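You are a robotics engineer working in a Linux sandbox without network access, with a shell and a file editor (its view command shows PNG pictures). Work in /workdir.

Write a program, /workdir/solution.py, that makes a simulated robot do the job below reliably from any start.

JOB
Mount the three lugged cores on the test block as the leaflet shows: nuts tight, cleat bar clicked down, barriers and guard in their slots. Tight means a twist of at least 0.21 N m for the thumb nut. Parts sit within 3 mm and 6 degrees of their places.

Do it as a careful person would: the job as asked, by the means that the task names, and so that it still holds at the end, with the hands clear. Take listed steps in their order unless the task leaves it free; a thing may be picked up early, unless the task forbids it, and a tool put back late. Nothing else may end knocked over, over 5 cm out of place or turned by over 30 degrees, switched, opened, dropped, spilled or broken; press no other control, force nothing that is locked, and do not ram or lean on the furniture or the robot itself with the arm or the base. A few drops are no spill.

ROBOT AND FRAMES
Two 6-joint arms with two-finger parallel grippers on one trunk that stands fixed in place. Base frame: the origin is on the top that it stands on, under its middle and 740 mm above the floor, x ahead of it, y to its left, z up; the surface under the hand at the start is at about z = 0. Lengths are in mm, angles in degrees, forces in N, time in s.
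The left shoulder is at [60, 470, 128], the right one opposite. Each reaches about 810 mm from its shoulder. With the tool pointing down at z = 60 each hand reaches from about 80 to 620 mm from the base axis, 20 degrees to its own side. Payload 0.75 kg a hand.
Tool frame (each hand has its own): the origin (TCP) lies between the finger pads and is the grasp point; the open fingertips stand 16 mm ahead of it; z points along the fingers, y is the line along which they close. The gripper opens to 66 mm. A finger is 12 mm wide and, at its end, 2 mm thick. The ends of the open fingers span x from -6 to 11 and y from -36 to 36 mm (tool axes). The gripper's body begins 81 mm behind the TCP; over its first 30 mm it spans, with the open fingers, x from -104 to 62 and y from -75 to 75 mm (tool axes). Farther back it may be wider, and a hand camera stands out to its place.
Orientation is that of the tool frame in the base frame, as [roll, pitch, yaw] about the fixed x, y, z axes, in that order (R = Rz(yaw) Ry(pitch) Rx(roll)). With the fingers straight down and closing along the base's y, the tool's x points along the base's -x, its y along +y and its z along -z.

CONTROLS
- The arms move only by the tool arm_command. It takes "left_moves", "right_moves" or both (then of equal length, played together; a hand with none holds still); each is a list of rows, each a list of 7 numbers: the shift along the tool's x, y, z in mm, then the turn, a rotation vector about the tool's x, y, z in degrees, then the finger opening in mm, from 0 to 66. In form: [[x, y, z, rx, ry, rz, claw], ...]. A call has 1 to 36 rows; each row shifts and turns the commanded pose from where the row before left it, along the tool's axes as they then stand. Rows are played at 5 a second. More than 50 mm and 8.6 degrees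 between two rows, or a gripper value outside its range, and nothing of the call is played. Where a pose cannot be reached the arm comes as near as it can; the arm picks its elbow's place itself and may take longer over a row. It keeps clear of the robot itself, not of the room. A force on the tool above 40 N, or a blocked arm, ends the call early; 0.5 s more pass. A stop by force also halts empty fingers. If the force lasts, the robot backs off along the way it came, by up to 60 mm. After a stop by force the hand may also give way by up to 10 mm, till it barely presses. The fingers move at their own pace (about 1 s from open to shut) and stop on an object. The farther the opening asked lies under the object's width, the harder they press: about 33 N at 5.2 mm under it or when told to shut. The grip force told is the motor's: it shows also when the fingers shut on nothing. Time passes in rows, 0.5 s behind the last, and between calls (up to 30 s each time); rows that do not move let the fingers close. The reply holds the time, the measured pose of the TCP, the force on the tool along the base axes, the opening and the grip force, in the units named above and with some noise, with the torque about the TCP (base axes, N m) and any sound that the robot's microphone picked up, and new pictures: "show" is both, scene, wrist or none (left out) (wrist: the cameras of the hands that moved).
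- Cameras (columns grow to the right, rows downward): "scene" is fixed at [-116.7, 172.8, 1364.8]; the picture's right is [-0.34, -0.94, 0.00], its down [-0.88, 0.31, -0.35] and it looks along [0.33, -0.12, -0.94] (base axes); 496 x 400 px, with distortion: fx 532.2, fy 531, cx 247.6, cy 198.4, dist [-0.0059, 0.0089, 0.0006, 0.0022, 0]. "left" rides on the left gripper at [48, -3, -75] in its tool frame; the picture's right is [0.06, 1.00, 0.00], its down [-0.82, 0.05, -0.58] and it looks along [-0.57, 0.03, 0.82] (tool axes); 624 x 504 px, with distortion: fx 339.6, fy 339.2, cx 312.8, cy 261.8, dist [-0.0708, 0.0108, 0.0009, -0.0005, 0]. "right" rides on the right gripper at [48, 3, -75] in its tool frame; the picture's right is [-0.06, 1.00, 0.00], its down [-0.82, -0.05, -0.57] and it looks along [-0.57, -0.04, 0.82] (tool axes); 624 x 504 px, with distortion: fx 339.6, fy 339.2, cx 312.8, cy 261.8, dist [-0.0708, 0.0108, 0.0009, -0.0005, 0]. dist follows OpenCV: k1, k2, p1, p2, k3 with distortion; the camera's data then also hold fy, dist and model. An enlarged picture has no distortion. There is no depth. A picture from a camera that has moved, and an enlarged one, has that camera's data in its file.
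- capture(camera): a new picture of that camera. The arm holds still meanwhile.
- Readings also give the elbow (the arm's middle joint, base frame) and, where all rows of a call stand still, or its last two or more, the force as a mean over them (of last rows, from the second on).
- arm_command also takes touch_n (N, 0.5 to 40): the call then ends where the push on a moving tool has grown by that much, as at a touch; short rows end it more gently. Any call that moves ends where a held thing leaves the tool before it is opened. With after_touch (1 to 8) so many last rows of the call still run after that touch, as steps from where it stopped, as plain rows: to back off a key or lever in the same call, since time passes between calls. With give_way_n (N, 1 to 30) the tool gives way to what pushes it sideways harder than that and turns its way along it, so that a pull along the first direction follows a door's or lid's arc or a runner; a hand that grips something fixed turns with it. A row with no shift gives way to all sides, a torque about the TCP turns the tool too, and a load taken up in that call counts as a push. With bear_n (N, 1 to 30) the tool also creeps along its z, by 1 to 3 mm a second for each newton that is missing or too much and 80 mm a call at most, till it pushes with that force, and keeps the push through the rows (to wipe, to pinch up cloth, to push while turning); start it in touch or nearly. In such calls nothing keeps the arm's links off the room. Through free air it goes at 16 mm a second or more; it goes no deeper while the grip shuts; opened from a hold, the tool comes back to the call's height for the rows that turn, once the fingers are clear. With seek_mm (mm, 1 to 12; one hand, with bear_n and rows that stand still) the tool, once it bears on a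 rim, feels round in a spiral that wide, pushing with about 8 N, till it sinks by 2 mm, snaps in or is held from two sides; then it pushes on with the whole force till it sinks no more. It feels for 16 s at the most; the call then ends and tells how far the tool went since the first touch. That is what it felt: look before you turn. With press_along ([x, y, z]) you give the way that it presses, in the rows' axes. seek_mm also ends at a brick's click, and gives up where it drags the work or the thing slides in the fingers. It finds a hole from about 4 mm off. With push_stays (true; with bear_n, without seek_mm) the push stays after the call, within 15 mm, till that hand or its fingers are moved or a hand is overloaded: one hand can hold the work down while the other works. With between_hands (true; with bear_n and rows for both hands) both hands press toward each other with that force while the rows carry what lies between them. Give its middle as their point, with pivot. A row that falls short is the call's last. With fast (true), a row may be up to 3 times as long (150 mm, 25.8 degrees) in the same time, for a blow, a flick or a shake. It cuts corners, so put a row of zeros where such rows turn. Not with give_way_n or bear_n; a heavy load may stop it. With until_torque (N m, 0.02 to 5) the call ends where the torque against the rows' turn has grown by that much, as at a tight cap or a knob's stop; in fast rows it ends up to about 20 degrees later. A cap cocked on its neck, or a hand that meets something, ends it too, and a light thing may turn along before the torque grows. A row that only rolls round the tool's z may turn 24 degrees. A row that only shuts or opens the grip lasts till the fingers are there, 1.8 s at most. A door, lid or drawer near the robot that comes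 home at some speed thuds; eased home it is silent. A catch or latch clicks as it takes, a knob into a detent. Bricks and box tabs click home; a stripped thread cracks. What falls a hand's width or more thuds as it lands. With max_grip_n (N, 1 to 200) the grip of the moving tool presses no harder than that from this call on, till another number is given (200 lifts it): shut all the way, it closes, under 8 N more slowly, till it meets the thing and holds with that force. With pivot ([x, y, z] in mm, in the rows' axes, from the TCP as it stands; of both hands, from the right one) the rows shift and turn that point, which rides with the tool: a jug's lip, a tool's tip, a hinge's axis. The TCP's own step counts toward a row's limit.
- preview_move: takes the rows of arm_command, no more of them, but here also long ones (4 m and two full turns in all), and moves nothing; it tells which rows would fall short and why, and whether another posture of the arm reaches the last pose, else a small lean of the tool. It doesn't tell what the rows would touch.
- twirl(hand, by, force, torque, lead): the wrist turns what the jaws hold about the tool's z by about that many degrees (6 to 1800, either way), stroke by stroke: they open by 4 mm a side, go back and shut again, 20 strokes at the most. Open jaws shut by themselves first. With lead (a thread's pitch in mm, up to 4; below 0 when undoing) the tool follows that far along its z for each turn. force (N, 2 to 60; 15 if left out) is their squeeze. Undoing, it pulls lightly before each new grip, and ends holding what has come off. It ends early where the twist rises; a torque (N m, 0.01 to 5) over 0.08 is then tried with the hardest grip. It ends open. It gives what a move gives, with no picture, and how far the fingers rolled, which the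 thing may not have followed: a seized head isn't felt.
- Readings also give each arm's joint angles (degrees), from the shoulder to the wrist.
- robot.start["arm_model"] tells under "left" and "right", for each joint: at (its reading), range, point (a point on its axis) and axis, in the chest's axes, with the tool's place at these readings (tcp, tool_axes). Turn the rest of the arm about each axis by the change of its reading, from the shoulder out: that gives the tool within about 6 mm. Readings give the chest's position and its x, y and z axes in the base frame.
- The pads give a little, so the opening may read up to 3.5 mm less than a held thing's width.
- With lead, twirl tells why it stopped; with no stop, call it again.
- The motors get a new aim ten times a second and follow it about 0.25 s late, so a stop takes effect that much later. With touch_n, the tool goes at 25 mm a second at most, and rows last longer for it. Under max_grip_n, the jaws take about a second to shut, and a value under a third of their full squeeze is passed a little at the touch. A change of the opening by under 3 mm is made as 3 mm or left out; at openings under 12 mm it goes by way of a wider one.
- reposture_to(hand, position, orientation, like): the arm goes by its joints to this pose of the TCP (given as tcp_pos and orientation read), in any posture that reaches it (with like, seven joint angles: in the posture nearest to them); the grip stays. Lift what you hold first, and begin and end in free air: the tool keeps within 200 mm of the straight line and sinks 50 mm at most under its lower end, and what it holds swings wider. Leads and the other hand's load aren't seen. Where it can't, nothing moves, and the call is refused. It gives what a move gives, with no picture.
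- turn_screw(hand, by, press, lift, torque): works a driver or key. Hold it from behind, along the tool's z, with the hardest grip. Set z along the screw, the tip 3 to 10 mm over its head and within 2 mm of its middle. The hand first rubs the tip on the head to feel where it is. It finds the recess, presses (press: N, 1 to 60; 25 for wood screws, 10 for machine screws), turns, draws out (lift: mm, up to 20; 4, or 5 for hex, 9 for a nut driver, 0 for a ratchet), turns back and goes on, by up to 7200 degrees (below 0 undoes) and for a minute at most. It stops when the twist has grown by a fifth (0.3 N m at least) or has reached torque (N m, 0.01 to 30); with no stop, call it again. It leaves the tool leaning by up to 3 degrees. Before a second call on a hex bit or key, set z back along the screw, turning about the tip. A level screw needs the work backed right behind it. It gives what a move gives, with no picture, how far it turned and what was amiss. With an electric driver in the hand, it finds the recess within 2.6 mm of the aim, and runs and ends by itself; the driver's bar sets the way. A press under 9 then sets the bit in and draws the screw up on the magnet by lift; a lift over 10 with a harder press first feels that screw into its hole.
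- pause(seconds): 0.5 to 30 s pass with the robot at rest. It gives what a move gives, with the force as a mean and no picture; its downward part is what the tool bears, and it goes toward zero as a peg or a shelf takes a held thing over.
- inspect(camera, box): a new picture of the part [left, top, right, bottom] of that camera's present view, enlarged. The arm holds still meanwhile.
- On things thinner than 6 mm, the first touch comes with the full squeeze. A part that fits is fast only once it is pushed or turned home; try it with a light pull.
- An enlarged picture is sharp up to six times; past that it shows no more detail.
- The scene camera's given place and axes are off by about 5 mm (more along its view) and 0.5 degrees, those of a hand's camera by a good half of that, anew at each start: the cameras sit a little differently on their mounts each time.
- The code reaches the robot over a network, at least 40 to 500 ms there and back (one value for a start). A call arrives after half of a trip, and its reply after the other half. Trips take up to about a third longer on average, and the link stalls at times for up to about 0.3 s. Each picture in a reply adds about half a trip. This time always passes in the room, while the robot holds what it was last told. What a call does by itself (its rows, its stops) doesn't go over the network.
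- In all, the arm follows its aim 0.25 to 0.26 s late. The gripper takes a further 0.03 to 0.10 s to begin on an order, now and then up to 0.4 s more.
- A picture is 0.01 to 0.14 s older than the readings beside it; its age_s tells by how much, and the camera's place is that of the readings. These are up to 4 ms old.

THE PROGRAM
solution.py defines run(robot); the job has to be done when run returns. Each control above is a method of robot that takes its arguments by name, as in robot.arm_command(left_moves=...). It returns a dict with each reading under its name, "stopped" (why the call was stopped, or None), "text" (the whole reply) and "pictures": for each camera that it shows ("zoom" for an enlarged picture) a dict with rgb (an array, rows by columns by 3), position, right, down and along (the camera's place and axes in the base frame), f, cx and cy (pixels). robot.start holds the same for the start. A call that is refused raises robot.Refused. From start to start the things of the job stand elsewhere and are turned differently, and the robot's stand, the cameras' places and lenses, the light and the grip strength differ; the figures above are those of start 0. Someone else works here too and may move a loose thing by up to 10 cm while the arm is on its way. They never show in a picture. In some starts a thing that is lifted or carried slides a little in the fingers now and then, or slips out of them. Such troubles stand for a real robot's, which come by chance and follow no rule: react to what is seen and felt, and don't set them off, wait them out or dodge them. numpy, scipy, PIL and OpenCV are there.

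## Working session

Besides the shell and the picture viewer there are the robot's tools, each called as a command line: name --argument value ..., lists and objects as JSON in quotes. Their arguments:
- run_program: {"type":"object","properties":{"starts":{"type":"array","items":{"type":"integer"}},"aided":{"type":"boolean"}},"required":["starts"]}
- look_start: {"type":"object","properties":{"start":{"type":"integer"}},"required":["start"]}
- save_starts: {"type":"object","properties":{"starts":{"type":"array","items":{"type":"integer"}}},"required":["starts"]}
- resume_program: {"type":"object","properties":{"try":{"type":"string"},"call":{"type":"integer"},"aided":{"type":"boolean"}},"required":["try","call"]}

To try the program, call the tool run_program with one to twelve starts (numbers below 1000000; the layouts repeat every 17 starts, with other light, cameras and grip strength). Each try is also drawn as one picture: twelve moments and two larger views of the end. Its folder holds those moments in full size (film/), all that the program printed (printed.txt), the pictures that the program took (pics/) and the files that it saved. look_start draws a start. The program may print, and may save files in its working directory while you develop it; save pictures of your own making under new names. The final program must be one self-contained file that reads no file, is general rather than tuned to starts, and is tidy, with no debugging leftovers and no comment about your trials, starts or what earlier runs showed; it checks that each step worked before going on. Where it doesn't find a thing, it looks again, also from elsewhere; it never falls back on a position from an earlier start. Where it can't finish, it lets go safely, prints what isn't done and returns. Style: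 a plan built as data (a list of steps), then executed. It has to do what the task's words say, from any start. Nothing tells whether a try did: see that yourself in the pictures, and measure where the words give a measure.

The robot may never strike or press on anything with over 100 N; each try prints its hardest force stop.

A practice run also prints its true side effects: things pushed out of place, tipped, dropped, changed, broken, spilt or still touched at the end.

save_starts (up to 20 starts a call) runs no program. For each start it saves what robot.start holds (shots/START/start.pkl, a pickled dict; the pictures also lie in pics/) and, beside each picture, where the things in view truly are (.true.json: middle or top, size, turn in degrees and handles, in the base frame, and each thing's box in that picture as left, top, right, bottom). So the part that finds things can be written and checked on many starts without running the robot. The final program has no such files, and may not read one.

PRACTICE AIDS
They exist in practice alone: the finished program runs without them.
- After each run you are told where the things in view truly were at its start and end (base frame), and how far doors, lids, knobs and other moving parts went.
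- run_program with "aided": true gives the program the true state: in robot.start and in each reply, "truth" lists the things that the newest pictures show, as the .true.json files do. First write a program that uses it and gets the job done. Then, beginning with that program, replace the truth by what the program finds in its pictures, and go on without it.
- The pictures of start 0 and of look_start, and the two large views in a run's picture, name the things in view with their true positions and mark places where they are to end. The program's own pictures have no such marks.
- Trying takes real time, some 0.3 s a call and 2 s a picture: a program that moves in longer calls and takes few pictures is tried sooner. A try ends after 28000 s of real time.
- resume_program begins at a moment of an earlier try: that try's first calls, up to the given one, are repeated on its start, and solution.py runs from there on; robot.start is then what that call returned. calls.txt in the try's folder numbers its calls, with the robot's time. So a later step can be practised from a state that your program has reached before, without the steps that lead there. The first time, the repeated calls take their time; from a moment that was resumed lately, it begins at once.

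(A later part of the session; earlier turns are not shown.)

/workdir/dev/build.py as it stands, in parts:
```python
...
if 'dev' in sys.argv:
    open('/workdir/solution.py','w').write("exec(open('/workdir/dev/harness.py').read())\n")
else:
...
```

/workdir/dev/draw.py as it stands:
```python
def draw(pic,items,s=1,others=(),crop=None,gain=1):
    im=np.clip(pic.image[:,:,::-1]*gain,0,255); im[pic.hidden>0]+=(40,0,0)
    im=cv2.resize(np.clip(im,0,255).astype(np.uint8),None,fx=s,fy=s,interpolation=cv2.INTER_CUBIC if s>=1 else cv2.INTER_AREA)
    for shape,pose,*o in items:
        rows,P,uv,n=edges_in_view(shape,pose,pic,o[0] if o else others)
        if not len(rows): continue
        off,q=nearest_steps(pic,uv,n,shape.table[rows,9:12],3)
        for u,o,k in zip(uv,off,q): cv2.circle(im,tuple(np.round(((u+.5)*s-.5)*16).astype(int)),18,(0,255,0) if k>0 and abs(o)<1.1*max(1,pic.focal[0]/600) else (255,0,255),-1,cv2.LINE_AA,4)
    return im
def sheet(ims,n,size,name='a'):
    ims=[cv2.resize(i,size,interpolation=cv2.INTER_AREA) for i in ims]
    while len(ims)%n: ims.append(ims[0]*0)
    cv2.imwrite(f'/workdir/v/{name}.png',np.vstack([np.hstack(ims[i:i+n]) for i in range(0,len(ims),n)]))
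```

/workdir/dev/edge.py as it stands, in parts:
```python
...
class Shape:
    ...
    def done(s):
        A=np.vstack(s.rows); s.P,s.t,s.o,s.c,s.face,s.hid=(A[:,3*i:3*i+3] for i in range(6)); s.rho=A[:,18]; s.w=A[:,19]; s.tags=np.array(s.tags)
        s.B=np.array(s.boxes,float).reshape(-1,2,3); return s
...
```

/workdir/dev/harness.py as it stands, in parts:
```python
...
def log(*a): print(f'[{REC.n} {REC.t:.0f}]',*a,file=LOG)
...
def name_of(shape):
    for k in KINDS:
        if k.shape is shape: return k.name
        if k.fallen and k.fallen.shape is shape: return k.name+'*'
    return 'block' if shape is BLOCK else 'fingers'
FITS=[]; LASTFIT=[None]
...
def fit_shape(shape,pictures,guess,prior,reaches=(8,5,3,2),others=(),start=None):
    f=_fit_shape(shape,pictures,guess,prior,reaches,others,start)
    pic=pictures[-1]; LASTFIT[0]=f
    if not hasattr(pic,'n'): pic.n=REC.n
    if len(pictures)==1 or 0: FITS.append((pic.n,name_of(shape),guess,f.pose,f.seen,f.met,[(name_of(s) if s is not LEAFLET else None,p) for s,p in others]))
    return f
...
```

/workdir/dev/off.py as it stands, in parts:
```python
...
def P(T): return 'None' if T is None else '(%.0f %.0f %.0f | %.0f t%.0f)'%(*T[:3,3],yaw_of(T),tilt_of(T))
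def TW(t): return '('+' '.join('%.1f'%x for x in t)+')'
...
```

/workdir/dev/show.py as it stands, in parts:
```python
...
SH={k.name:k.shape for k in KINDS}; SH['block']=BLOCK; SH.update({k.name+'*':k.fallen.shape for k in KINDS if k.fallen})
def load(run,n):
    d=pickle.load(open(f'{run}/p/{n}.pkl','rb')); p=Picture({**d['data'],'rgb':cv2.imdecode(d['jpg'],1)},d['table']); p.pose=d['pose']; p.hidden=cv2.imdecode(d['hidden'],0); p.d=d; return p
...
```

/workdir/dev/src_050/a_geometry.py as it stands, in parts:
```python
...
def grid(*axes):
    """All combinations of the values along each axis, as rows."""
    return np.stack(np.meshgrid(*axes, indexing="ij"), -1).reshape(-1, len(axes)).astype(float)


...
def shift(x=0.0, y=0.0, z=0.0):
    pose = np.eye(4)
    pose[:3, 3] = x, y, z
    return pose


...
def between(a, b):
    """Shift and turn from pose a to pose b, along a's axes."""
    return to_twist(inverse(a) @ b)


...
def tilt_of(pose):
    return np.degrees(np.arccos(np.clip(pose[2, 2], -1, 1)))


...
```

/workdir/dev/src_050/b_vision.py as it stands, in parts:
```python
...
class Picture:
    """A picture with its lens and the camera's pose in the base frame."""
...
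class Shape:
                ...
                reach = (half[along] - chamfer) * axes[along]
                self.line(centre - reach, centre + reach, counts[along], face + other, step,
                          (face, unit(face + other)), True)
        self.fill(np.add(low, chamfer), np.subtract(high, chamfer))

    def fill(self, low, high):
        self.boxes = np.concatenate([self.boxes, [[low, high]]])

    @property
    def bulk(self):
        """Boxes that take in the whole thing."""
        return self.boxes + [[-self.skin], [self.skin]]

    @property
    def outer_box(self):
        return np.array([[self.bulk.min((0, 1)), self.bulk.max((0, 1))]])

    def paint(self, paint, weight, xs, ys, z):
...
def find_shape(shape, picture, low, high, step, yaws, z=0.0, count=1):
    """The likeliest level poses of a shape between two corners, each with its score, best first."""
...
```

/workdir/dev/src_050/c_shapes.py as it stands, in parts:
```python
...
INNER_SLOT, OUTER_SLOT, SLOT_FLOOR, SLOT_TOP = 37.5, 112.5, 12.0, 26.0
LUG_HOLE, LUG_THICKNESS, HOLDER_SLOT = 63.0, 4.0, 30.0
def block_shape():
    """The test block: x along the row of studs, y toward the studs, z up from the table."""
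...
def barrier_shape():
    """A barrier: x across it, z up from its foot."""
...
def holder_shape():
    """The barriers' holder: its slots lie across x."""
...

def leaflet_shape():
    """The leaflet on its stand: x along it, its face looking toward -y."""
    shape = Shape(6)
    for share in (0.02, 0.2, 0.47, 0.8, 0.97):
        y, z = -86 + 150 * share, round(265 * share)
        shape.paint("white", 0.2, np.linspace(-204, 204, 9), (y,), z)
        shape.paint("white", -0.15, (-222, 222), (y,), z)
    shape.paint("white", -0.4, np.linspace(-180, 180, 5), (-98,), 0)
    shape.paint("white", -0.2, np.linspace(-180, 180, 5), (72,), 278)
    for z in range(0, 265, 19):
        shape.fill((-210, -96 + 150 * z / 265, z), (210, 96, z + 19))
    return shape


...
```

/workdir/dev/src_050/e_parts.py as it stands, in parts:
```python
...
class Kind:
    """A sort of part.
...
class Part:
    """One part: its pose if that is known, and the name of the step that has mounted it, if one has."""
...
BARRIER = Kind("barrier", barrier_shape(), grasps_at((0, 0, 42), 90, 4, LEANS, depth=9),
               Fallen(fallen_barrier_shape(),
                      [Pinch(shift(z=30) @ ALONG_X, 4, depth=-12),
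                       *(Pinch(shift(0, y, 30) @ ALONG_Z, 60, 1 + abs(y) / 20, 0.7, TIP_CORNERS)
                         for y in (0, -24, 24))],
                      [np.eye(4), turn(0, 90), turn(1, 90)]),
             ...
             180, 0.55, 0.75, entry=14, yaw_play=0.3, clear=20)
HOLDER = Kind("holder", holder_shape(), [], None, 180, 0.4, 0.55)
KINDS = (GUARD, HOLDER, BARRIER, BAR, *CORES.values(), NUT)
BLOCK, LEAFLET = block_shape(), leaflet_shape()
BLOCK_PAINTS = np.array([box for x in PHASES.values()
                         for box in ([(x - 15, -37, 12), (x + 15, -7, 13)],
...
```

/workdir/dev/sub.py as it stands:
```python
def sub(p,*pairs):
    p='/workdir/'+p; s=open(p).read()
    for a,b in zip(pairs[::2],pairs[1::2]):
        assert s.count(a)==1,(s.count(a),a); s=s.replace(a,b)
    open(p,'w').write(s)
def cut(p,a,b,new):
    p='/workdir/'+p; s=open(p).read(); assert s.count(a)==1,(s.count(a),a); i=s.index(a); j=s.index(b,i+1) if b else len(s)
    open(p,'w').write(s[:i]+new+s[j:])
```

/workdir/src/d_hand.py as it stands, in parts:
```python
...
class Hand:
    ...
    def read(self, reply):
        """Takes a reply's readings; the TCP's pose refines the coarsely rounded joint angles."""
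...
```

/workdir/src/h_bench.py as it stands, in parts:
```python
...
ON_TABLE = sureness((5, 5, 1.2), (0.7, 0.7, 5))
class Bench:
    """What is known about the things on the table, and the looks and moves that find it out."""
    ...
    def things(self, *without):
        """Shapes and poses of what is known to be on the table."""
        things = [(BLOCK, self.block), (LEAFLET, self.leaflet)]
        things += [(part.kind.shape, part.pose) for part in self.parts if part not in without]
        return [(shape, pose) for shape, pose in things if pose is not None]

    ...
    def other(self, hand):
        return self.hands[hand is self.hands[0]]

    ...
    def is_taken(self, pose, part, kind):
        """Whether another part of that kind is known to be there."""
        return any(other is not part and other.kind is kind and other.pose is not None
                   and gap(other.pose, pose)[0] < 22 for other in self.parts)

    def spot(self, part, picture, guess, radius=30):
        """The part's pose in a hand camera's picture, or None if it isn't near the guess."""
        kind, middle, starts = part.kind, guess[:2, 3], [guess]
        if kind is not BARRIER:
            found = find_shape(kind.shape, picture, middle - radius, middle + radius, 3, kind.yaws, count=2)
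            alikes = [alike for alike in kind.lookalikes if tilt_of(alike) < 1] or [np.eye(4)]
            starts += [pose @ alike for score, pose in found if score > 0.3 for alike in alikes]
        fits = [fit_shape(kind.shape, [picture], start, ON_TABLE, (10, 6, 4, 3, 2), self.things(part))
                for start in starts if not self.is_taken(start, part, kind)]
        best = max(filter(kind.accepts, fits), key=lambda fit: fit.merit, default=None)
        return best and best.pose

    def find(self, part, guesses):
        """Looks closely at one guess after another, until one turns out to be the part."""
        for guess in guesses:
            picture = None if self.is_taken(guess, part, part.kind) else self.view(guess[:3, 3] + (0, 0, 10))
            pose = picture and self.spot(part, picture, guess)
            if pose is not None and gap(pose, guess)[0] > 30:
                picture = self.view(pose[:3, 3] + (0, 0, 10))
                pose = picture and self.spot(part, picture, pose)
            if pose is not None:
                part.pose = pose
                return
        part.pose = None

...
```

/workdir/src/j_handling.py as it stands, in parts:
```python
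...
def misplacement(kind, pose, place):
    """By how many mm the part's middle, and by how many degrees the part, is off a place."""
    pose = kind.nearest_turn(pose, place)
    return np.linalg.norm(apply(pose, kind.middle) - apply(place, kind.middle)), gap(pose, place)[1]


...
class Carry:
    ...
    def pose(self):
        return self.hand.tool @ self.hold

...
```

```bash
cd /workdir && cat dev/t18.py | head -30; cat dev/show.py; cat dev/core.py; ls runs | tr '\n' ' '; du -sh runs; df -h /workdir | tail -1; nproc
```

```text
"""t18.py RUN STATE 'kind' pics...: offline find_fallen"""
from off import *
import show
def replay(run,state,name,nums,point=None,draw_it=False):
    d=show.rundir(run); b=load(d.split('/')[-1]+f'/state_{state}.pkl'); pics=[]
    for n in nums:
        q=show.load(d,n); p=Picture.__new__(Picture); p.__dict__.update(q.__dict__); pics.append(p)
    parts=[p for p in b.parts if p.kind.name==name and not p.mounted]; part=min(parts,key=lambda p:(p.pose is not None,not p.fallen))
    it=iter(pics); b.view=lambda *a,**k: next(it,None)
    if point is None: point=apply(pics[0].d['tool'],(-45,0,140))
    global fit_anyhow
    old=fit_anyhow; fits=[]
    def fa(*a): f=old(*a); fits.append(f); print('  fit',P(f.pose),f.met,f.seen); return f
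    fit_anyhow=fa; t=time.time(); b.find_fallen(part,np.array(point,float),1); fit_anyhow=old
    print(run,name,nums,P(part.pose),part.fallen,'%.1fs'%(time.time()-t))
    if draw_it and fits:
        ims=[draw(p,[(part.kind.fallen.shape,fits[0].pose,b.things(part))],1,gain=1.2) for p in pics]; sheet(ims,3,(624,504))
    return b,part
if __name__=='__main__':
    replay(sys.argv[1],sys.argv[2],sys.argv[3],list(map(int,sys.argv[4:])),draw_it=True)
from core import *
SH={k.name:k.shape for k in KINDS}; SH['block']=BLOCK; SH.update({k.name+'*':k.fallen.shape for k in KINDS if k.fallen})
def load(run,n):
    d=pickle.load(open(f'{run}/p/{n}.pkl','rb')); p=Picture({**d['data'],'rgb':cv2.imdecode(d['jpg'],1)},d['table']); p.pose=d['pose']; p.hidden=cv2.imdecode(d['hidden'],0); p.d=d; return p
def rundir(r): return sorted(glob.glob(f'/workdir/runs/{r}'.replace('_','*_start')))[-1] if '_' in r else r
if __name__=='__main__':
    # show.py 014_0 52 54 ... [raw] [crop=x0,y0,x1,y1] [n=3]
    import os; os.system('rm -f /workdir/v/a.png'); ims=[]; opt=dict(a.split('=') for a in sys.argv if '=' in a)
    for a in sys.argv[1:]:
        if '=' in a: continue
        if '_' in a: run=rundir(a); F=pickle.load(open(run+'/fits.pkl','rb')); continue
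        p=load(run,int(a)); best={}
        for f in F:
            if f[0]==int(a) and f[1] in SH and (f[1] not in best or f[5]>=best[f[1]][5]): best[f[1]]=f
        s=float(opt.get('s',1)); im=draw(p,[] if 'raw' in opt else [(SH[f[1]],f[3],[(SH[o],T) for o,T in f[6] if o in SH]) for f in best.values()],s,gain=float(opt.get('gain',1.2)))
        if 'crop' in opt: x0,y0,x1,y1=[int(int(v)*s) for v in opt['crop'].split(',')]; im=im[y0:y1,x0:x1].copy()
        cv2.putText(im,a+' '+' '.join(f'{f[5]}/{f[4]}' for f in best.values()),(4,16),0,.5,(0,255,255),1); ims.append(im)
    n=int(opt.get('n',min(3,len(ims)))); z=float(opt.get('z',1)); sheet(ims,n,(int(ims[0].shape[1]*z),int(ims[0].shape[0]*z)))
import glob,pickle,json,time,sys
for _f in sorted(glob.glob('/workdir/src/*.py')): exec(compile(open(_f).read(),_f,'exec'))
np.set_printoptions(precision=2,suppress=True,linewidth=170)
exec(open('/workdir/dev/draw.py').read())
002_start3 003_start1 004_start1 005_start1 006_start19 006_start2 006_start4 007_start19 008_start19 009_start2 010_start0 010_start10 010_start3 010_start9 011_start5 011_start6 012_start7 013_start8 014_start0 014_start1 015_start10 015_start3 015_start5 015_start6 016_start1 016_start2 017_start1 018_start4 018_start8 019_start1 019_start8 020_start1 021_start1 022_start1 022_start8 023_start1 023_start8 024_start8 025_start8 026_start8 027_start8 028_start8 029_start8 030_start8 031_start8 032_start8 033_start1 033_start2 033_start5 033_start8 034_start0 034_start10 034_start11 034_start3 034_start4 034_start6 034_start7 034_start9 035_start9 036_start20 036_start23 036_start27 036_start33 037_start12 037_start13 038_start1 038_start8 039_start14 039_start15 040_start14 040_start15 041_start10 041_start14 041_start4 041_start7 042_start10 043_start16 043_start22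 043_start24 043_start30 043_start32 043_start44 044_start22 044_start44 045_start44 046_start10 046_start27 046_start44 046_start61 047_start102 047_start103 047_start104 047_start105 047_start106 047_start107 048_start108 048_start109 048_start110 048_start111 048_start112 048_start122 049_start113 049_start114 049_start115 049_start116 049_start117 049_start118 050_start1000 050_start1001 050_start1002 050_start1003 050_start1004 050_start1005 050_start1006 050_start1007 050_start1008 050_start1009 050_start1010 050_start1011 051_start204 051_start205 051_start206 051_start207 051_start208 051_start209 052_start205 053_start209 054_start209 055_start210 055_start211 055_start212 055_start213 056_start212 057_start210 057_start211 057_start213 057_start214 058_start227 058_start228 058_start229 058_start230 058_start231 058_start232 13G	runs
/dev/vda        252G   14G   68G  18% /
2
```

```bash
cd /workdir/dev && cat > hold1.py <<'EOF'
"""offline: holder spot on all saved holder pictures, bare and stocked"""
from off import *
import show, re, os
def stocked():
    s=holder_shape(); b=barrier_shape()
    for x in (-HOLDER_SLOT,HOLDER_SLOT):
        t=b.table.copy(); t[:,:3]+=(x,0,SLOT_FLOOR); s.table=np.vstack([s.table,t]); s.boxes=np.concatenate([s.boxes,b.boxes+(x,0,SLOT_FLOOR)])
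    return s
ST=stocked()
cases=[]
for d in sorted(glob.glob('/workdir/runs/0[4-5]*')):
    if not os.path.exists(d+'/fits.pkl') or not os.path.exists(d+'/log.txt'): continue
    L=[l for l in open(d+'/log.txt') if 'spot holder' in l]
    if not L: continue
    F=pickle.load(open(d+'/fits.pkl','rb'))
    for l in L:
        n=int(l[1:].split()[0]); fs=[f for f in F if f[0]==n and f[1]=='holder']
        if fs and os.path.exists(f'{d}/p/{n}.pkl'): cases.append((d,n,fs,'-> None' not in l))
print(len(cases))
pickle.dump(cases,open('/tmp/holder_cases.pkl','wb'))
for d,n,fs,ok in cases:
    p=show.load(d,n); others=[(show.SH[o],T) for o,T in fs[0][6] if o in show.SH]
    old=max(fs,key=lambda f:f[5]**2/max(f[4],1))
    new=max((fit_shape(ST,[p],f[2],ON_TABLE,(10,6,4,3,2),others) for f in fs),key=lambda f:f.merit)
    more=max((fit_shape(ST,[p],new.pose@shift(x,y),ON_TABLE,(6,4,3,2),others) for x,y in grid((-7,0,7),(-7,0,7))),key=lambda f:f.merit)
    if ok or more.share>.4: print(d[-14:],n,ok,'%.2f'%(old[5]/max(old[4],1)),'-> %.2f'%new.share,'-> %.2f %d'%(more.share,more.seen),TW(between(old[3],more.pose)))
EOF
timeout 550 python3 hold1.py > /tmp/h1.txt; head -1 /tmp/h1.txt; tail -n +2 /tmp/h1.txt | sort -k8 -n | head -30; wc -l /tmp/h1.txt; tail -n +2 /tmp/h1.txt | sort -k8 -n | tail -3
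```

```text
111
s/058_start232 140 True 0.57 -> 0.25 -> 0.16 156 (-0.1 0.0 0.0 -0.1 -0.6 0.2)
s/048_start112 36 True 0.71 -> 0.75 -> 0.75 217 (-0.1 -0.1 -0.3 -0.3 0.6 -0.2)
ns/046_start27 36 True 0.77 -> 0.77 -> 0.76 240 (-0.0 0.1 0.1 -0.1 0.5 0.0)
ns/043_start44 36 True 0.76 -> 0.81 -> 0.81 201 (-0.1 -0.0 -0.1 -0.1 0.9 -0.1)
s/058_start227 37 True 0.72 -> 0.81 -> 0.81 205 (-0.1 -0.0 -0.2 -0.1 0.7 -0.1)
ns/046_start44 38 True 0.74 -> 0.82 -> 0.82 217 (-0.1 -0.0 -0.2 -0.1 0.8 -0.1)
s/058_start231 36 True 0.73 -> 0.82 -> 0.82 202 (-0.1 -0.0 -0.2 -0.3 0.7 -0.2)
ns/043_start32 35 True 0.67 -> 0.84 -> 0.84 204 (-0.0 -0.1 -0.2 0.7 0.5 0.0)
s/047_start102 83 True 0.72 -> 0.85 -> 0.84 218 (0.1 -0.0 -0.2 -0.2 0.6 -0.1)
ns/043_start16 38 True 0.76 -> 0.85 -> 0.85 203 (-0.2 -0.0 -0.4 0.0 1.1 -0.2)
ns/043_start30 37 True 0.82 -> 0.84 -> 0.85 203 (0.0 0.0 -0.1 -0.2 0.0 0.0)
ns/046_start61 37 True 0.76 -> 0.85 -> 0.85 242 (0.0 0.1 0.1 -0.1 0.8 -0.1)
s/051_start204 35 True 0.77 -> 0.85 -> 0.85 218 (-0.1 -0.1 -0.4 -0.2 -0.4 0.1)
s/047_start103 33 True 0.67 -> 0.87 -> 0.86 204 (-0.1 -0.1 0.0 1.1 0.8 0.1)
s/047_start106 36 True 0.67 -> 0.87 -> 0.86 205 (-0.1 0.0 -0.1 0.7 0.7 -0.0)
s/048_start108 38 True 0.76 -> 0.87 -> 0.86 203 (0.1 0.2 0.5 0.1 -0.1 0.0)
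s/048_start110 35 True 0.67 -> 0.86 -> 0.86 207 (-0.2 -0.0 0.1 0.6 0.8 -0.0)
s/049_start118 39 True 0.69 -> 0.86 -> 0.86 203 (-0.1 0.0 -0.0 0.1 0.8 -0.1)
s/049_start117 35 True 0.64 -> 0.86 -> 0.87 199 (-0.0 0.1 0.2 0.1 0.7 -0.1)
s/051_start205 90 True 0.70 -> 0.87 -> 0.87 199 (-0.1 -0.0 -0.1 0.9 0.8 0.1)
s/051_start206 76 True 0.67 -> 0.87 -> 0.87 203 (-0.1 0.0 -0.1 0.7 0.9 0.0)
s/051_start208 37 True 0.67 -> 0.87 -> 0.87 202 (-0.1 -0.0 -0.2 0.9 0.6 0.1)
ns/040_start15 36 True 0.63 -> 0.88 -> 0.88 200 (-0.0 0.0 0.0 0.2 0.7 0.0)
s/047_start104 37 True 0.65 -> 0.88 -> 0.88 203 (-0.1 0.1 0.0 0.8 0.8 0.0)
s/049_start113 35 True 0.62 -> 0.88 -> 0.88 201 (-0.1 -0.0 -0.1 0.3 0.9 -0.0)
s/049_start115 36 True 0.74 -> 0.88 -> 0.88 203 (-0.0 0.1 0.2 0.2 0.7 -0.1)
s/051_start209 37 True 0.68 -> 0.88 -> 0.88 201 (-0.0 0.0 -0.0 0.4 0.7 -0.1)
s/055_start212 37 True 0.65 -> 0.88 -> 0.88 207 (-0.0 -0.0 -0.4 0.2 0.7 -0.0)
s/055_start213 37 True 0.72 -> 0.88 -> 0.88 200 (-0.1 0.0 0.0 -0.1 0.7 -0.1)
s/057_start210 38 True 0.72 -> 0.88 -> 0.88 205 (-0.1 0.1 0.0 0.0 1.0 -0.2)
57 /tmp/h1.txt
s/051_start207 36 True 0.80 -> 0.91 -> 0.91 224 (0.1 0.0 -0.4 -0.0 0.3 0.0)
s/057_start211 38 True 0.67 -> 0.92 -> 0.91 201 (-0.0 0.0 0.0 0.3 0.7 -0.1)
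s/058_start229 36 True 0.64 -> 0.92 -> 0.92 207 (-0.1 -0.0 -0.1 0.2 0.9 0.0)
```

```bash
cd /workdir/dev && grep False /tmp/h1.txt; grep 232 /tmp/h1.txt; cat > hold2.py <<'EOF'
from off import *
import show
exec(open('hold1.py').read().split('cases=[]')[0].split('import show, re, os')[1])
for d,n,fs,ok in pickle.load(open('/tmp/holder_cases.pkl','rb')):
    if d.endswith('232') and n==35:
        p=show.load(d,n); others=[(show.SH[o],T) for o,T in fs[0][6] if o in show.SH]
        for f in fs: print(P(f[2]),P(f[3]),f[5],f[4])
        g=fs[0][2]
        for x in range(-18,19,3):
            a=fit_shape(ST,[p],g@shift(x),ON_TABLE,(10,6,4,3,2),others); b=fit_shape(HOLDER.shape,[p],g@shift(x),ON_TABLE,(10,6,4,3,2),others)
            print(x,P(a.pose),a.met,a.seen,'|',P(b.pose),b.met,b.seen)
        print(find_shape(HOLDER.shape,p,g[:2,3]-30,g[:2,3]+30,3,HOLDER.yaws,count=2)[0][0])
EOF
python3 hold2.py
```

```text
s/058_start232 35 False 0.49 -> 0.90 -> 0.90 204 (-5.4 -0.1 -0.5 -0.1 0.1 -0.0)
s/058_start232 35 False 0.49 -> 0.90 -> 0.90 204 (-5.4 -0.1 -0.5 -0.1 0.1 -0.0)
s/058_start232 140 True 0.57 -> 0.25 -> 0.16 156 (-0.1 0.0 0.0 -0.1 -0.6 0.2)
(380 -144 0 | 95 t0) (381 -145 0 | 95 t0) 64 131
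(374 -159 0 | 94 t0) (380 -160 -0 | 92 t0) 41 132
(362 -120 0 | 171 t0) (363 -125 -0 | 178 t0) 18 113
-18 (382 -162 -0 | 95 t0) 53 204 | (382 -161 -0 | 95 t0) 70 132
-15 (382 -159 -0 | 95 t1) 68 204 | (382 -161 -0 | 95 t0) 69 132
-12 (381 -151 -0 | 95 t0) 182 204 | (382 -158 -0 | 95 t0) 64 132
-9 (381 -151 -0 | 95 t0) 182 204 | (381 -151 -0 | 95 t1) 88 132
-6 (381 -151 -0 | 95 t0) 183 204 | (381 -151 -0 | 95 t1) 88 132
-3 (381 -151 -0 | 95 t0) 182 204 | (381 -151 -0 | 95 t1) 88 132
0 (381 -151 -0 | 95 t0) 183 204 | (381 -145 0 | 95 t0) 64 131
3 (381 -143 0 | 95 t2) 49 197 | (381 -143 -1 | 95 t2) 64 131
6 (380 -134 -0 | 95 t0) 43 200 | (380 -141 0 | 95 t1) 65 129
9 (380 -134 -0 | 95 t0) 43 200 | (380 -134 -0 | 95 t0) 48 128
12 (380 -134 -0 | 95 t0) 44 200 | (380 -134 -0 | 95 t0) 48 128
15 (379 -126 0 | 95 t1) 58 197 | (379 -125 1 | 95 t1) 55 126
18 (379 -126 0 | 95 t1) 57 197 | (379 -125 1 | 95 t1) 57 126
0.9561616250038147
```

```bash
cd /workdir && cat dev/sub.py && python3 - <<'EOF'
exec(open('/workdir/dev/sub.py').read())
sub('src/c_shapes.py','''def leaflet_shape():''','''def stocked_holder_shape():
    shape, barrier = holder_shape(), barrier_shape()
    for x in (-HOLDER_SLOT, HOLDER_SLOT):
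        shape.include(barrier, (x, 0, SLOT_FLOOR))
    return shape


def leaflet_shape():''')
sub('src/b_vision.py','''    @property
    def bulk(self):''','''    def include(self, other, offset):
        self.table = np.vstack([self.table, other.table + np.r_[offset, np.zeros(17)]])
        self.boxes = np.concatenate([self.boxes, other.boxes + offset])

    @property
    def bulk(self):''')
sub('src/e_parts.py','''HOLDER = Kind("holder", holder_shape(), [], None, 180, 0.4, 0.55)
''','''HOLDER = Kind("holder", holder_shape(), [], None, 180, 0.4, 0.65, lookalikes=[shift(x=x) for x in (0, -8, 8)])
''','''BLOCK, LEAFLET = block_shape(), leaflet_shape()
''','''BLOCK, LEAFLET, STOCKED_HOLDER = block_shape(), leaflet_shape(), stocked_holder_shape()
''')
sub('src/h_bench.py','''        fits = [fit_shape(kind.shape, [picture], start, ON_TABLE, (10, 6, 4, 3, 2), self.things(part))
                for start in starts if not self.is_taken(start, part, kind)]
''','''        shapes = (kind.shape, STOCKED_HOLDER) if kind is HOLDER else (kind.shape,)
        fits = [fit_shape(shape, [picture], start, ON_TABLE, (10, 6, 4, 3, 2), self.things(part))
                for shape in shapes for start in starts if not self.is_taken(start, part, kind)]
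''')
sub('dev/harness.py',"    return 'block' if shape is BLOCK else 'fingers'","    return 'block' if shape is BLOCK else 'holder' if shape is STOCKED_HOLDER else 'fingers'")
EOF
cat > dev/spots.py <<'EOF'
import glob,re,collections,sys
acc=collections.defaultdict(list); rej=collections.defaultdict(list)
for f in sorted(glob.glob('/workdir/runs/*/log.txt')):
    r=f.split('/')[-2]
    if int(r[:3])<int(sys.argv[1]): continue
    for l in open(f):
        m=re.match(r'\[(\d+) \d+\] spot (.*?) \(.*-> (None|\(.*?\)) (\[.*\])',l)
        if not m: continue
        fs=eval(m[4]); 
        if not fs: continue
        met,seen=max(fs,key=lambda f:f[0]**2/max(f[1],1)); k=m[2].split()[-1]
        (rej if m[3]=='None' else acc)[k].append((round(met/max(seen,1),2),seen,r[:3]+'_'+r[9:],int(m[1])))
for k in acc:
    print(k,len(acc[k]),'lowest accepted',sorted(acc[k])[:6]); print('   ',len(rej[k]),'highest rejected',sorted(rej[k])[::-1][:6])
EOF
python3 dev/spots.py 43
```

```text
def sub(p,*pairs):
    p='/workdir/'+p; s=open(p).read()
    for a,b in zip(pairs[::2],pairs[1::2]):
        assert s.count(a)==1,(s.count(a),a); s=s.replace(a,b)
    open(p,'w').write(s)
def cut(p,a,b,new):
    p='/workdir/'+p; s=open(p).read(); assert s.count(a)==1,(s.count(a),a); i=s.index(a); j=s.index(b,i+1) if b else len(s)
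    open(p,'w').write(s[:i]+new+s[j:])
guard 49 lowest accepted [(0.94, 126, '047_105', 33), (0.95, 128, '048_122', 34), (0.96, 128, '051_207', 33), (1.0, 124, '046_10', 35), (1.0, 125, '048_112', 33), (1.0, 125, '057_214', 34)]
    3 highest rejected [(0.58, 132, '051_205', 1713), (0.28, 142, '048_109', 34), (0.16, 127, '058_232', 673)]
holder 49 lowest accepted [(0.57, 94, '058_232', 140), (0.62, 129, '049_113', 35), (0.62, 132, '049_116', 36), (0.64, 126, '043_22', 37), (0.64, 126, '049_117', 35), (0.64, 127, '048_109', 37)]
    44 highest rejected [(0.5, 90, '058_232', 114), (0.49, 131, '058_232', 35), (0.39, 66, '047_102', 35), (0.39, 46, '047_102', 37), (0.38, 72, '058_232', 116), (0.33, 87, '047_102', 43)]
barrier 97 lowest accepted [(0.71, 55, '048_112', 38), (0.75, 55, '043_30', 41), (0.75, 55, '048_112', 40), (0.75, 55, '058_227', 41), (0.76, 55, '046_44', 42), (0.76, 55, '047_103', 37)]
    186 highest rejected [(0.27, 55, '051_209', 1339), (0.2, 55, '047_107', 596), (0.16, 55, '051_209', 1332), (0.16, 55, '047_107', 598), (0.15, 55, '051_209', 1346), (0.15, 55, '047_107', 612)]
bar 49 lowest accepted [(0.72, 170, '057_211', 44), (0.75, 171, '043_24', 44), (0.76, 171, '048_109', 43), (0.78, 162, '057_210', 44), (0.79, 164, '055_210', 44), (0.8, 156, '058_227', 43)]
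    34 highest rejected [(0.51, 73, '043_44', 108), (0.48, 75, '046_44', 125), (0.48, 31, '043_44', 110), (0.48, 29, '046_44', 79), (0.48, 25, '046_44', 111), (0.4, 40, '046_44', 77)]
core 157 lowest accepted [(0.73, 112, '056_212', 183), (0.83, 111, '049_113', 43), (0.85, 82, '043_24', 101), (0.87, 118, '049_114', 100), (0.88, 113, '055_210', 49), (0.88, 119, '046_61', 50)]
    215 highest rejected [(1.0, 24, '057_213', 159), (1.0, 3, '057_210', 208), (0.71, 112, '056_212', 185), (0.69, 112, '056_212', 187), (0.59, 32, '057_213', 171), (0.57, 21, '057_213', 173)]
nut 154 lowest accepted [(0.77, 39, '043_44', 1026), (0.83, 66, '046_10', 61), (0.84, 76, '046_44', 87), (0.86, 66, '043_44', 62), (0.86, 74, '046_27', 56), (0.86, 76, '046_44', 67)]
    302 highest rejected [(1.0, 11, '043_44', 1038), (1.0, 11, '043_44', 1022), (1.0, 8, '043_44', 69), (1.0, 6, '047_102', 157), (1.0, 6, '047_102', 106), (1.0, 6, '043_44', 1078)]
```

```bash
cd /workdir/dev && python3 show.py 057_211 44 048_109 43 057_210 44 049_113 43 n=2 && echo ok
```

```text
ok
```

View /workdir/v/a.png

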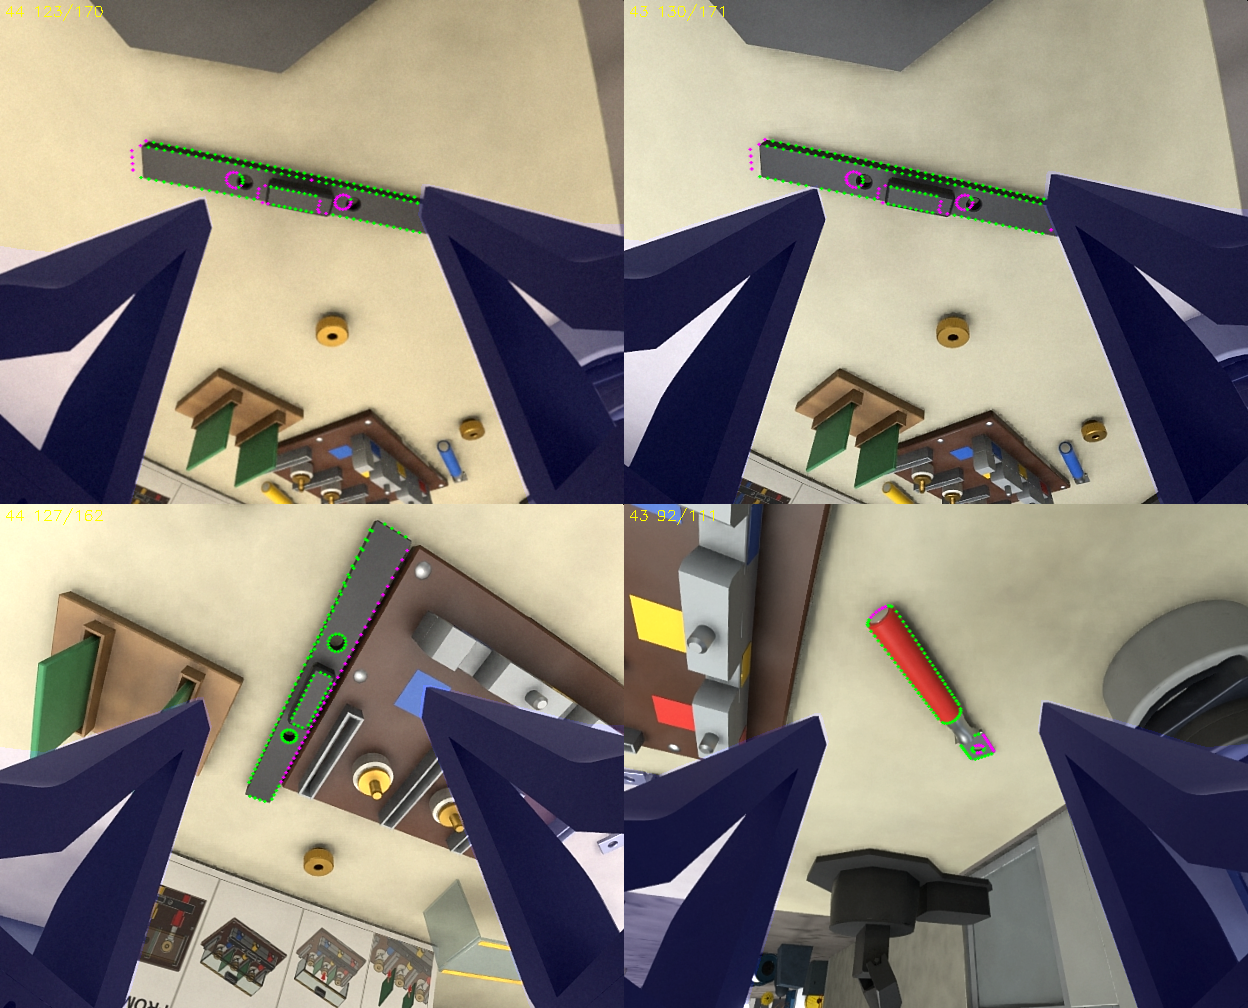

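```bash
cd /workdir && python3 - <<'EOF'
exec(open('/workdir/dev/sub.py').read())
sub('src/e_parts.py',''', 0.4, 0.65, lookalikes=[shift(x=x) for x in (0, -8, 8)])''',''', 0.4, 0.65)''')
cut('src/h_bench.py','''    def spot(self, part''','''    def find(self, part''','''    def spot(self, part, picture, guess, radius=30):
        """The part's pose in a hand camera's picture, or None if it isn't near the guess."""
        kind, middle, starts = part.kind, guess[:2, 3], [guess]

        def fits_from(poses):
            return [fit_shape(shape, [picture], pose, ON_TABLE, (10, 6, 4, 3, 2), self.things(part))
                    for shape in ((kind.shape, STOCKED_HOLDER) if kind is HOLDER else (kind.shape,))
                    for pose in poses if not self.is_taken(pose, part, kind)]

        if kind is not BARRIER:
            found = find_shape(kind.shape, picture, middle - radius, middle + radius, 3, kind.yaws, count=2)
            alikes = [alike for alike in kind.lookalikes if tilt_of(alike) < 1] or [np.eye(4)]
            starts += [pose @ alike for score, pose in found if score > 0.3 for alike in alikes]
        fits = fits_from(starts)
        rough = max(fits, key=lambda fit: fit.merit, default=Fit(guess)).pose
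        fits += fits_from([rough @ shift(x, y) for x, y in ((-7, 0), (7, 0), (0, -7), (0, 7))])
        best = max(filter(kind.accepts, fits), key=lambda fit: fit.merit, default=None)
        return best and best.pose

''')
EOF
cat > dev/respot.py <<'EOF'
"""offline: re-run spot on all saved spot pictures"""
from off import *
import show, re, os, collections
KN={k.name:k for k in KINDS}; show.SH['leaflet']=LEAFLET
out=[]
for d in sorted(glob.glob('/workdir/runs/0*')):
    if int(d.split('/')[-1][:3])<int(sys.argv[1]) or not os.path.exists(d+'/fits.pkl') or not os.path.exists(d+'/log.txt'): continue
    F=pickle.load(open(d+'/fits.pkl','rb')); done=set()
    for l in open(d+'/log.txt'):
        m=re.match(r'\[(\d+) \d+\] spot (.*?) \(.*-> (None|\(.*?\)) (\[.*\])',l)
        if not m or (m[1],m[2]) in done or int(m[1])>200: continue
        done.add((m[1],m[2])); n=int(m[1]); kind=KN[m[2]]; fs=[f for f in F if f[0]==n and f[1]==kind.name]
        if not fs or not os.path.exists(f'{d}/p/{n}.pkl'): continue
        q=show.load(d,n); p=Picture.__new__(Picture); p.__dict__.update(q.__dict__)
        b=Bench.__new__(Bench); b.block=b.leaflet=None; part=Part(kind); b.parts=[part]
        for o,T in fs[0][6]:
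            if o=='block': b.block=T
            elif o is None: b.leaflet=T
            else: b.parts.append(Part(KN[o],T))
        allf=[]; old_fs=fit_shape
        def fs2(*a,**k): f=old_fs(*a,**k); allf.append(f); return f
        fit_shape=fs2; r=b.spot(part,p,fs[0][2]); fit_shape=old_fs
        ok=[f for f in fs if f[5]/max(f[4],1)>(0.55 if kind is HOLDER else kind.least_share) and f[5]>25]
        old=max(ok or fs,key=lambda f:f[5]**2/max(f[4],1)); new=max(filter(kind.accepts,allf),key=lambda f:f.merit,default=None) or max(allf,key=lambda f:f.merit)
        out.append((kind.name.split()[-1],d[-13:],n,m[3]!='None',r is not None,old[5]/max(old[4],1),new.share,new.seen,misplacement(kind,new.pose,old[3])))
pickle.dump(out,open('/tmp/respot.pkl','wb'))
for o in out:
    if o[3]!=o[4] or o[4] and o[8][0]>1.5: print(*o[:5],'%.2f %.2f %d'%o[5:8],TW(o[8]))
for k in {o[0] for o in out}:
    a=sorted(o[6] for o in out if o[0]==k and o[4]); r=sorted(o[6] for o in out if o[0]==k and not o[4] and o[7]>40)
    print(k,len(a),np.array(a[:5]),len(r),np.array(r[-4:]))
EOF
cd dev && timeout 570 python3 respot.py 46
```

```text
Traceback (most recent call last):
  File "/workdir/dev/respot.py", line 24, in <module>
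    old=max(ok or fs,key=lambda f:f[5]**2/max(f[4],1)); new=max(filter(kind.accepts,allf),key=lambda f:f.merit,default=None) or max(allf,key=lambda f:f.merit)
                                                                                                                                ~~~^^^^^^^^^^^^^^^^^^^^^^^^^^^
ValueError: max() iterable argument is empty
```

```bash
cd /workdir/dev && sed -i 's/^import show, re, os, collections/import show, re, os, collections, off/; s/fit_shape=fs2; r=b.spot(part,p,fs\[0\]\[2\]); fit_shape=old_fs/off.fit_shape=fs2; r=b.spot(part,p,fs[0][2]); off.fit_shape=old_fs/' respot.py && timeout 570 python3 respot.py 46
```

```text
barrier /047_start102 87 True True 0.91 0.93 55 (2.7 0.6)
bar /048_start109 43 True True 0.76 0.99 167 (6.6 0.4)
barrier /051_start204 39 True True 0.87 0.89 55 (1.9 0.5)
bar /057_start211 44 True True 0.72 0.98 166 (7.2 0.4)
holder /058_start232 35 False True 0.49 0.90 204 (5.4 0.1)
holder /058_start232 140 True False 0.57 0.58 93 (0.6 0.1)
holder 43 [0.75 0.79 0.81 0.82 0.82] 44 [0.41 0.43 0.5  0.58]
nut 133 [0.83 0.85 0.86 0.86 0.87] 38 [0.35 0.43 0.46 0.48]
barrier 84 [0.71 0.75 0.75 0.76 0.76] 54 [0.13 0.14 0.14 0.15]
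guard 43 [0.94 0.95 0.96 1.   1.  ] 1 [0.28]
bar 43 [0.79 0.79 0.8  0.8  0.94] 16 [0.32 0.33 0.38 0.47]
core 135 [0.83 0.87 0.88 0.88 0.88] 56 [0.48 0.63 0.72 0.72]
```

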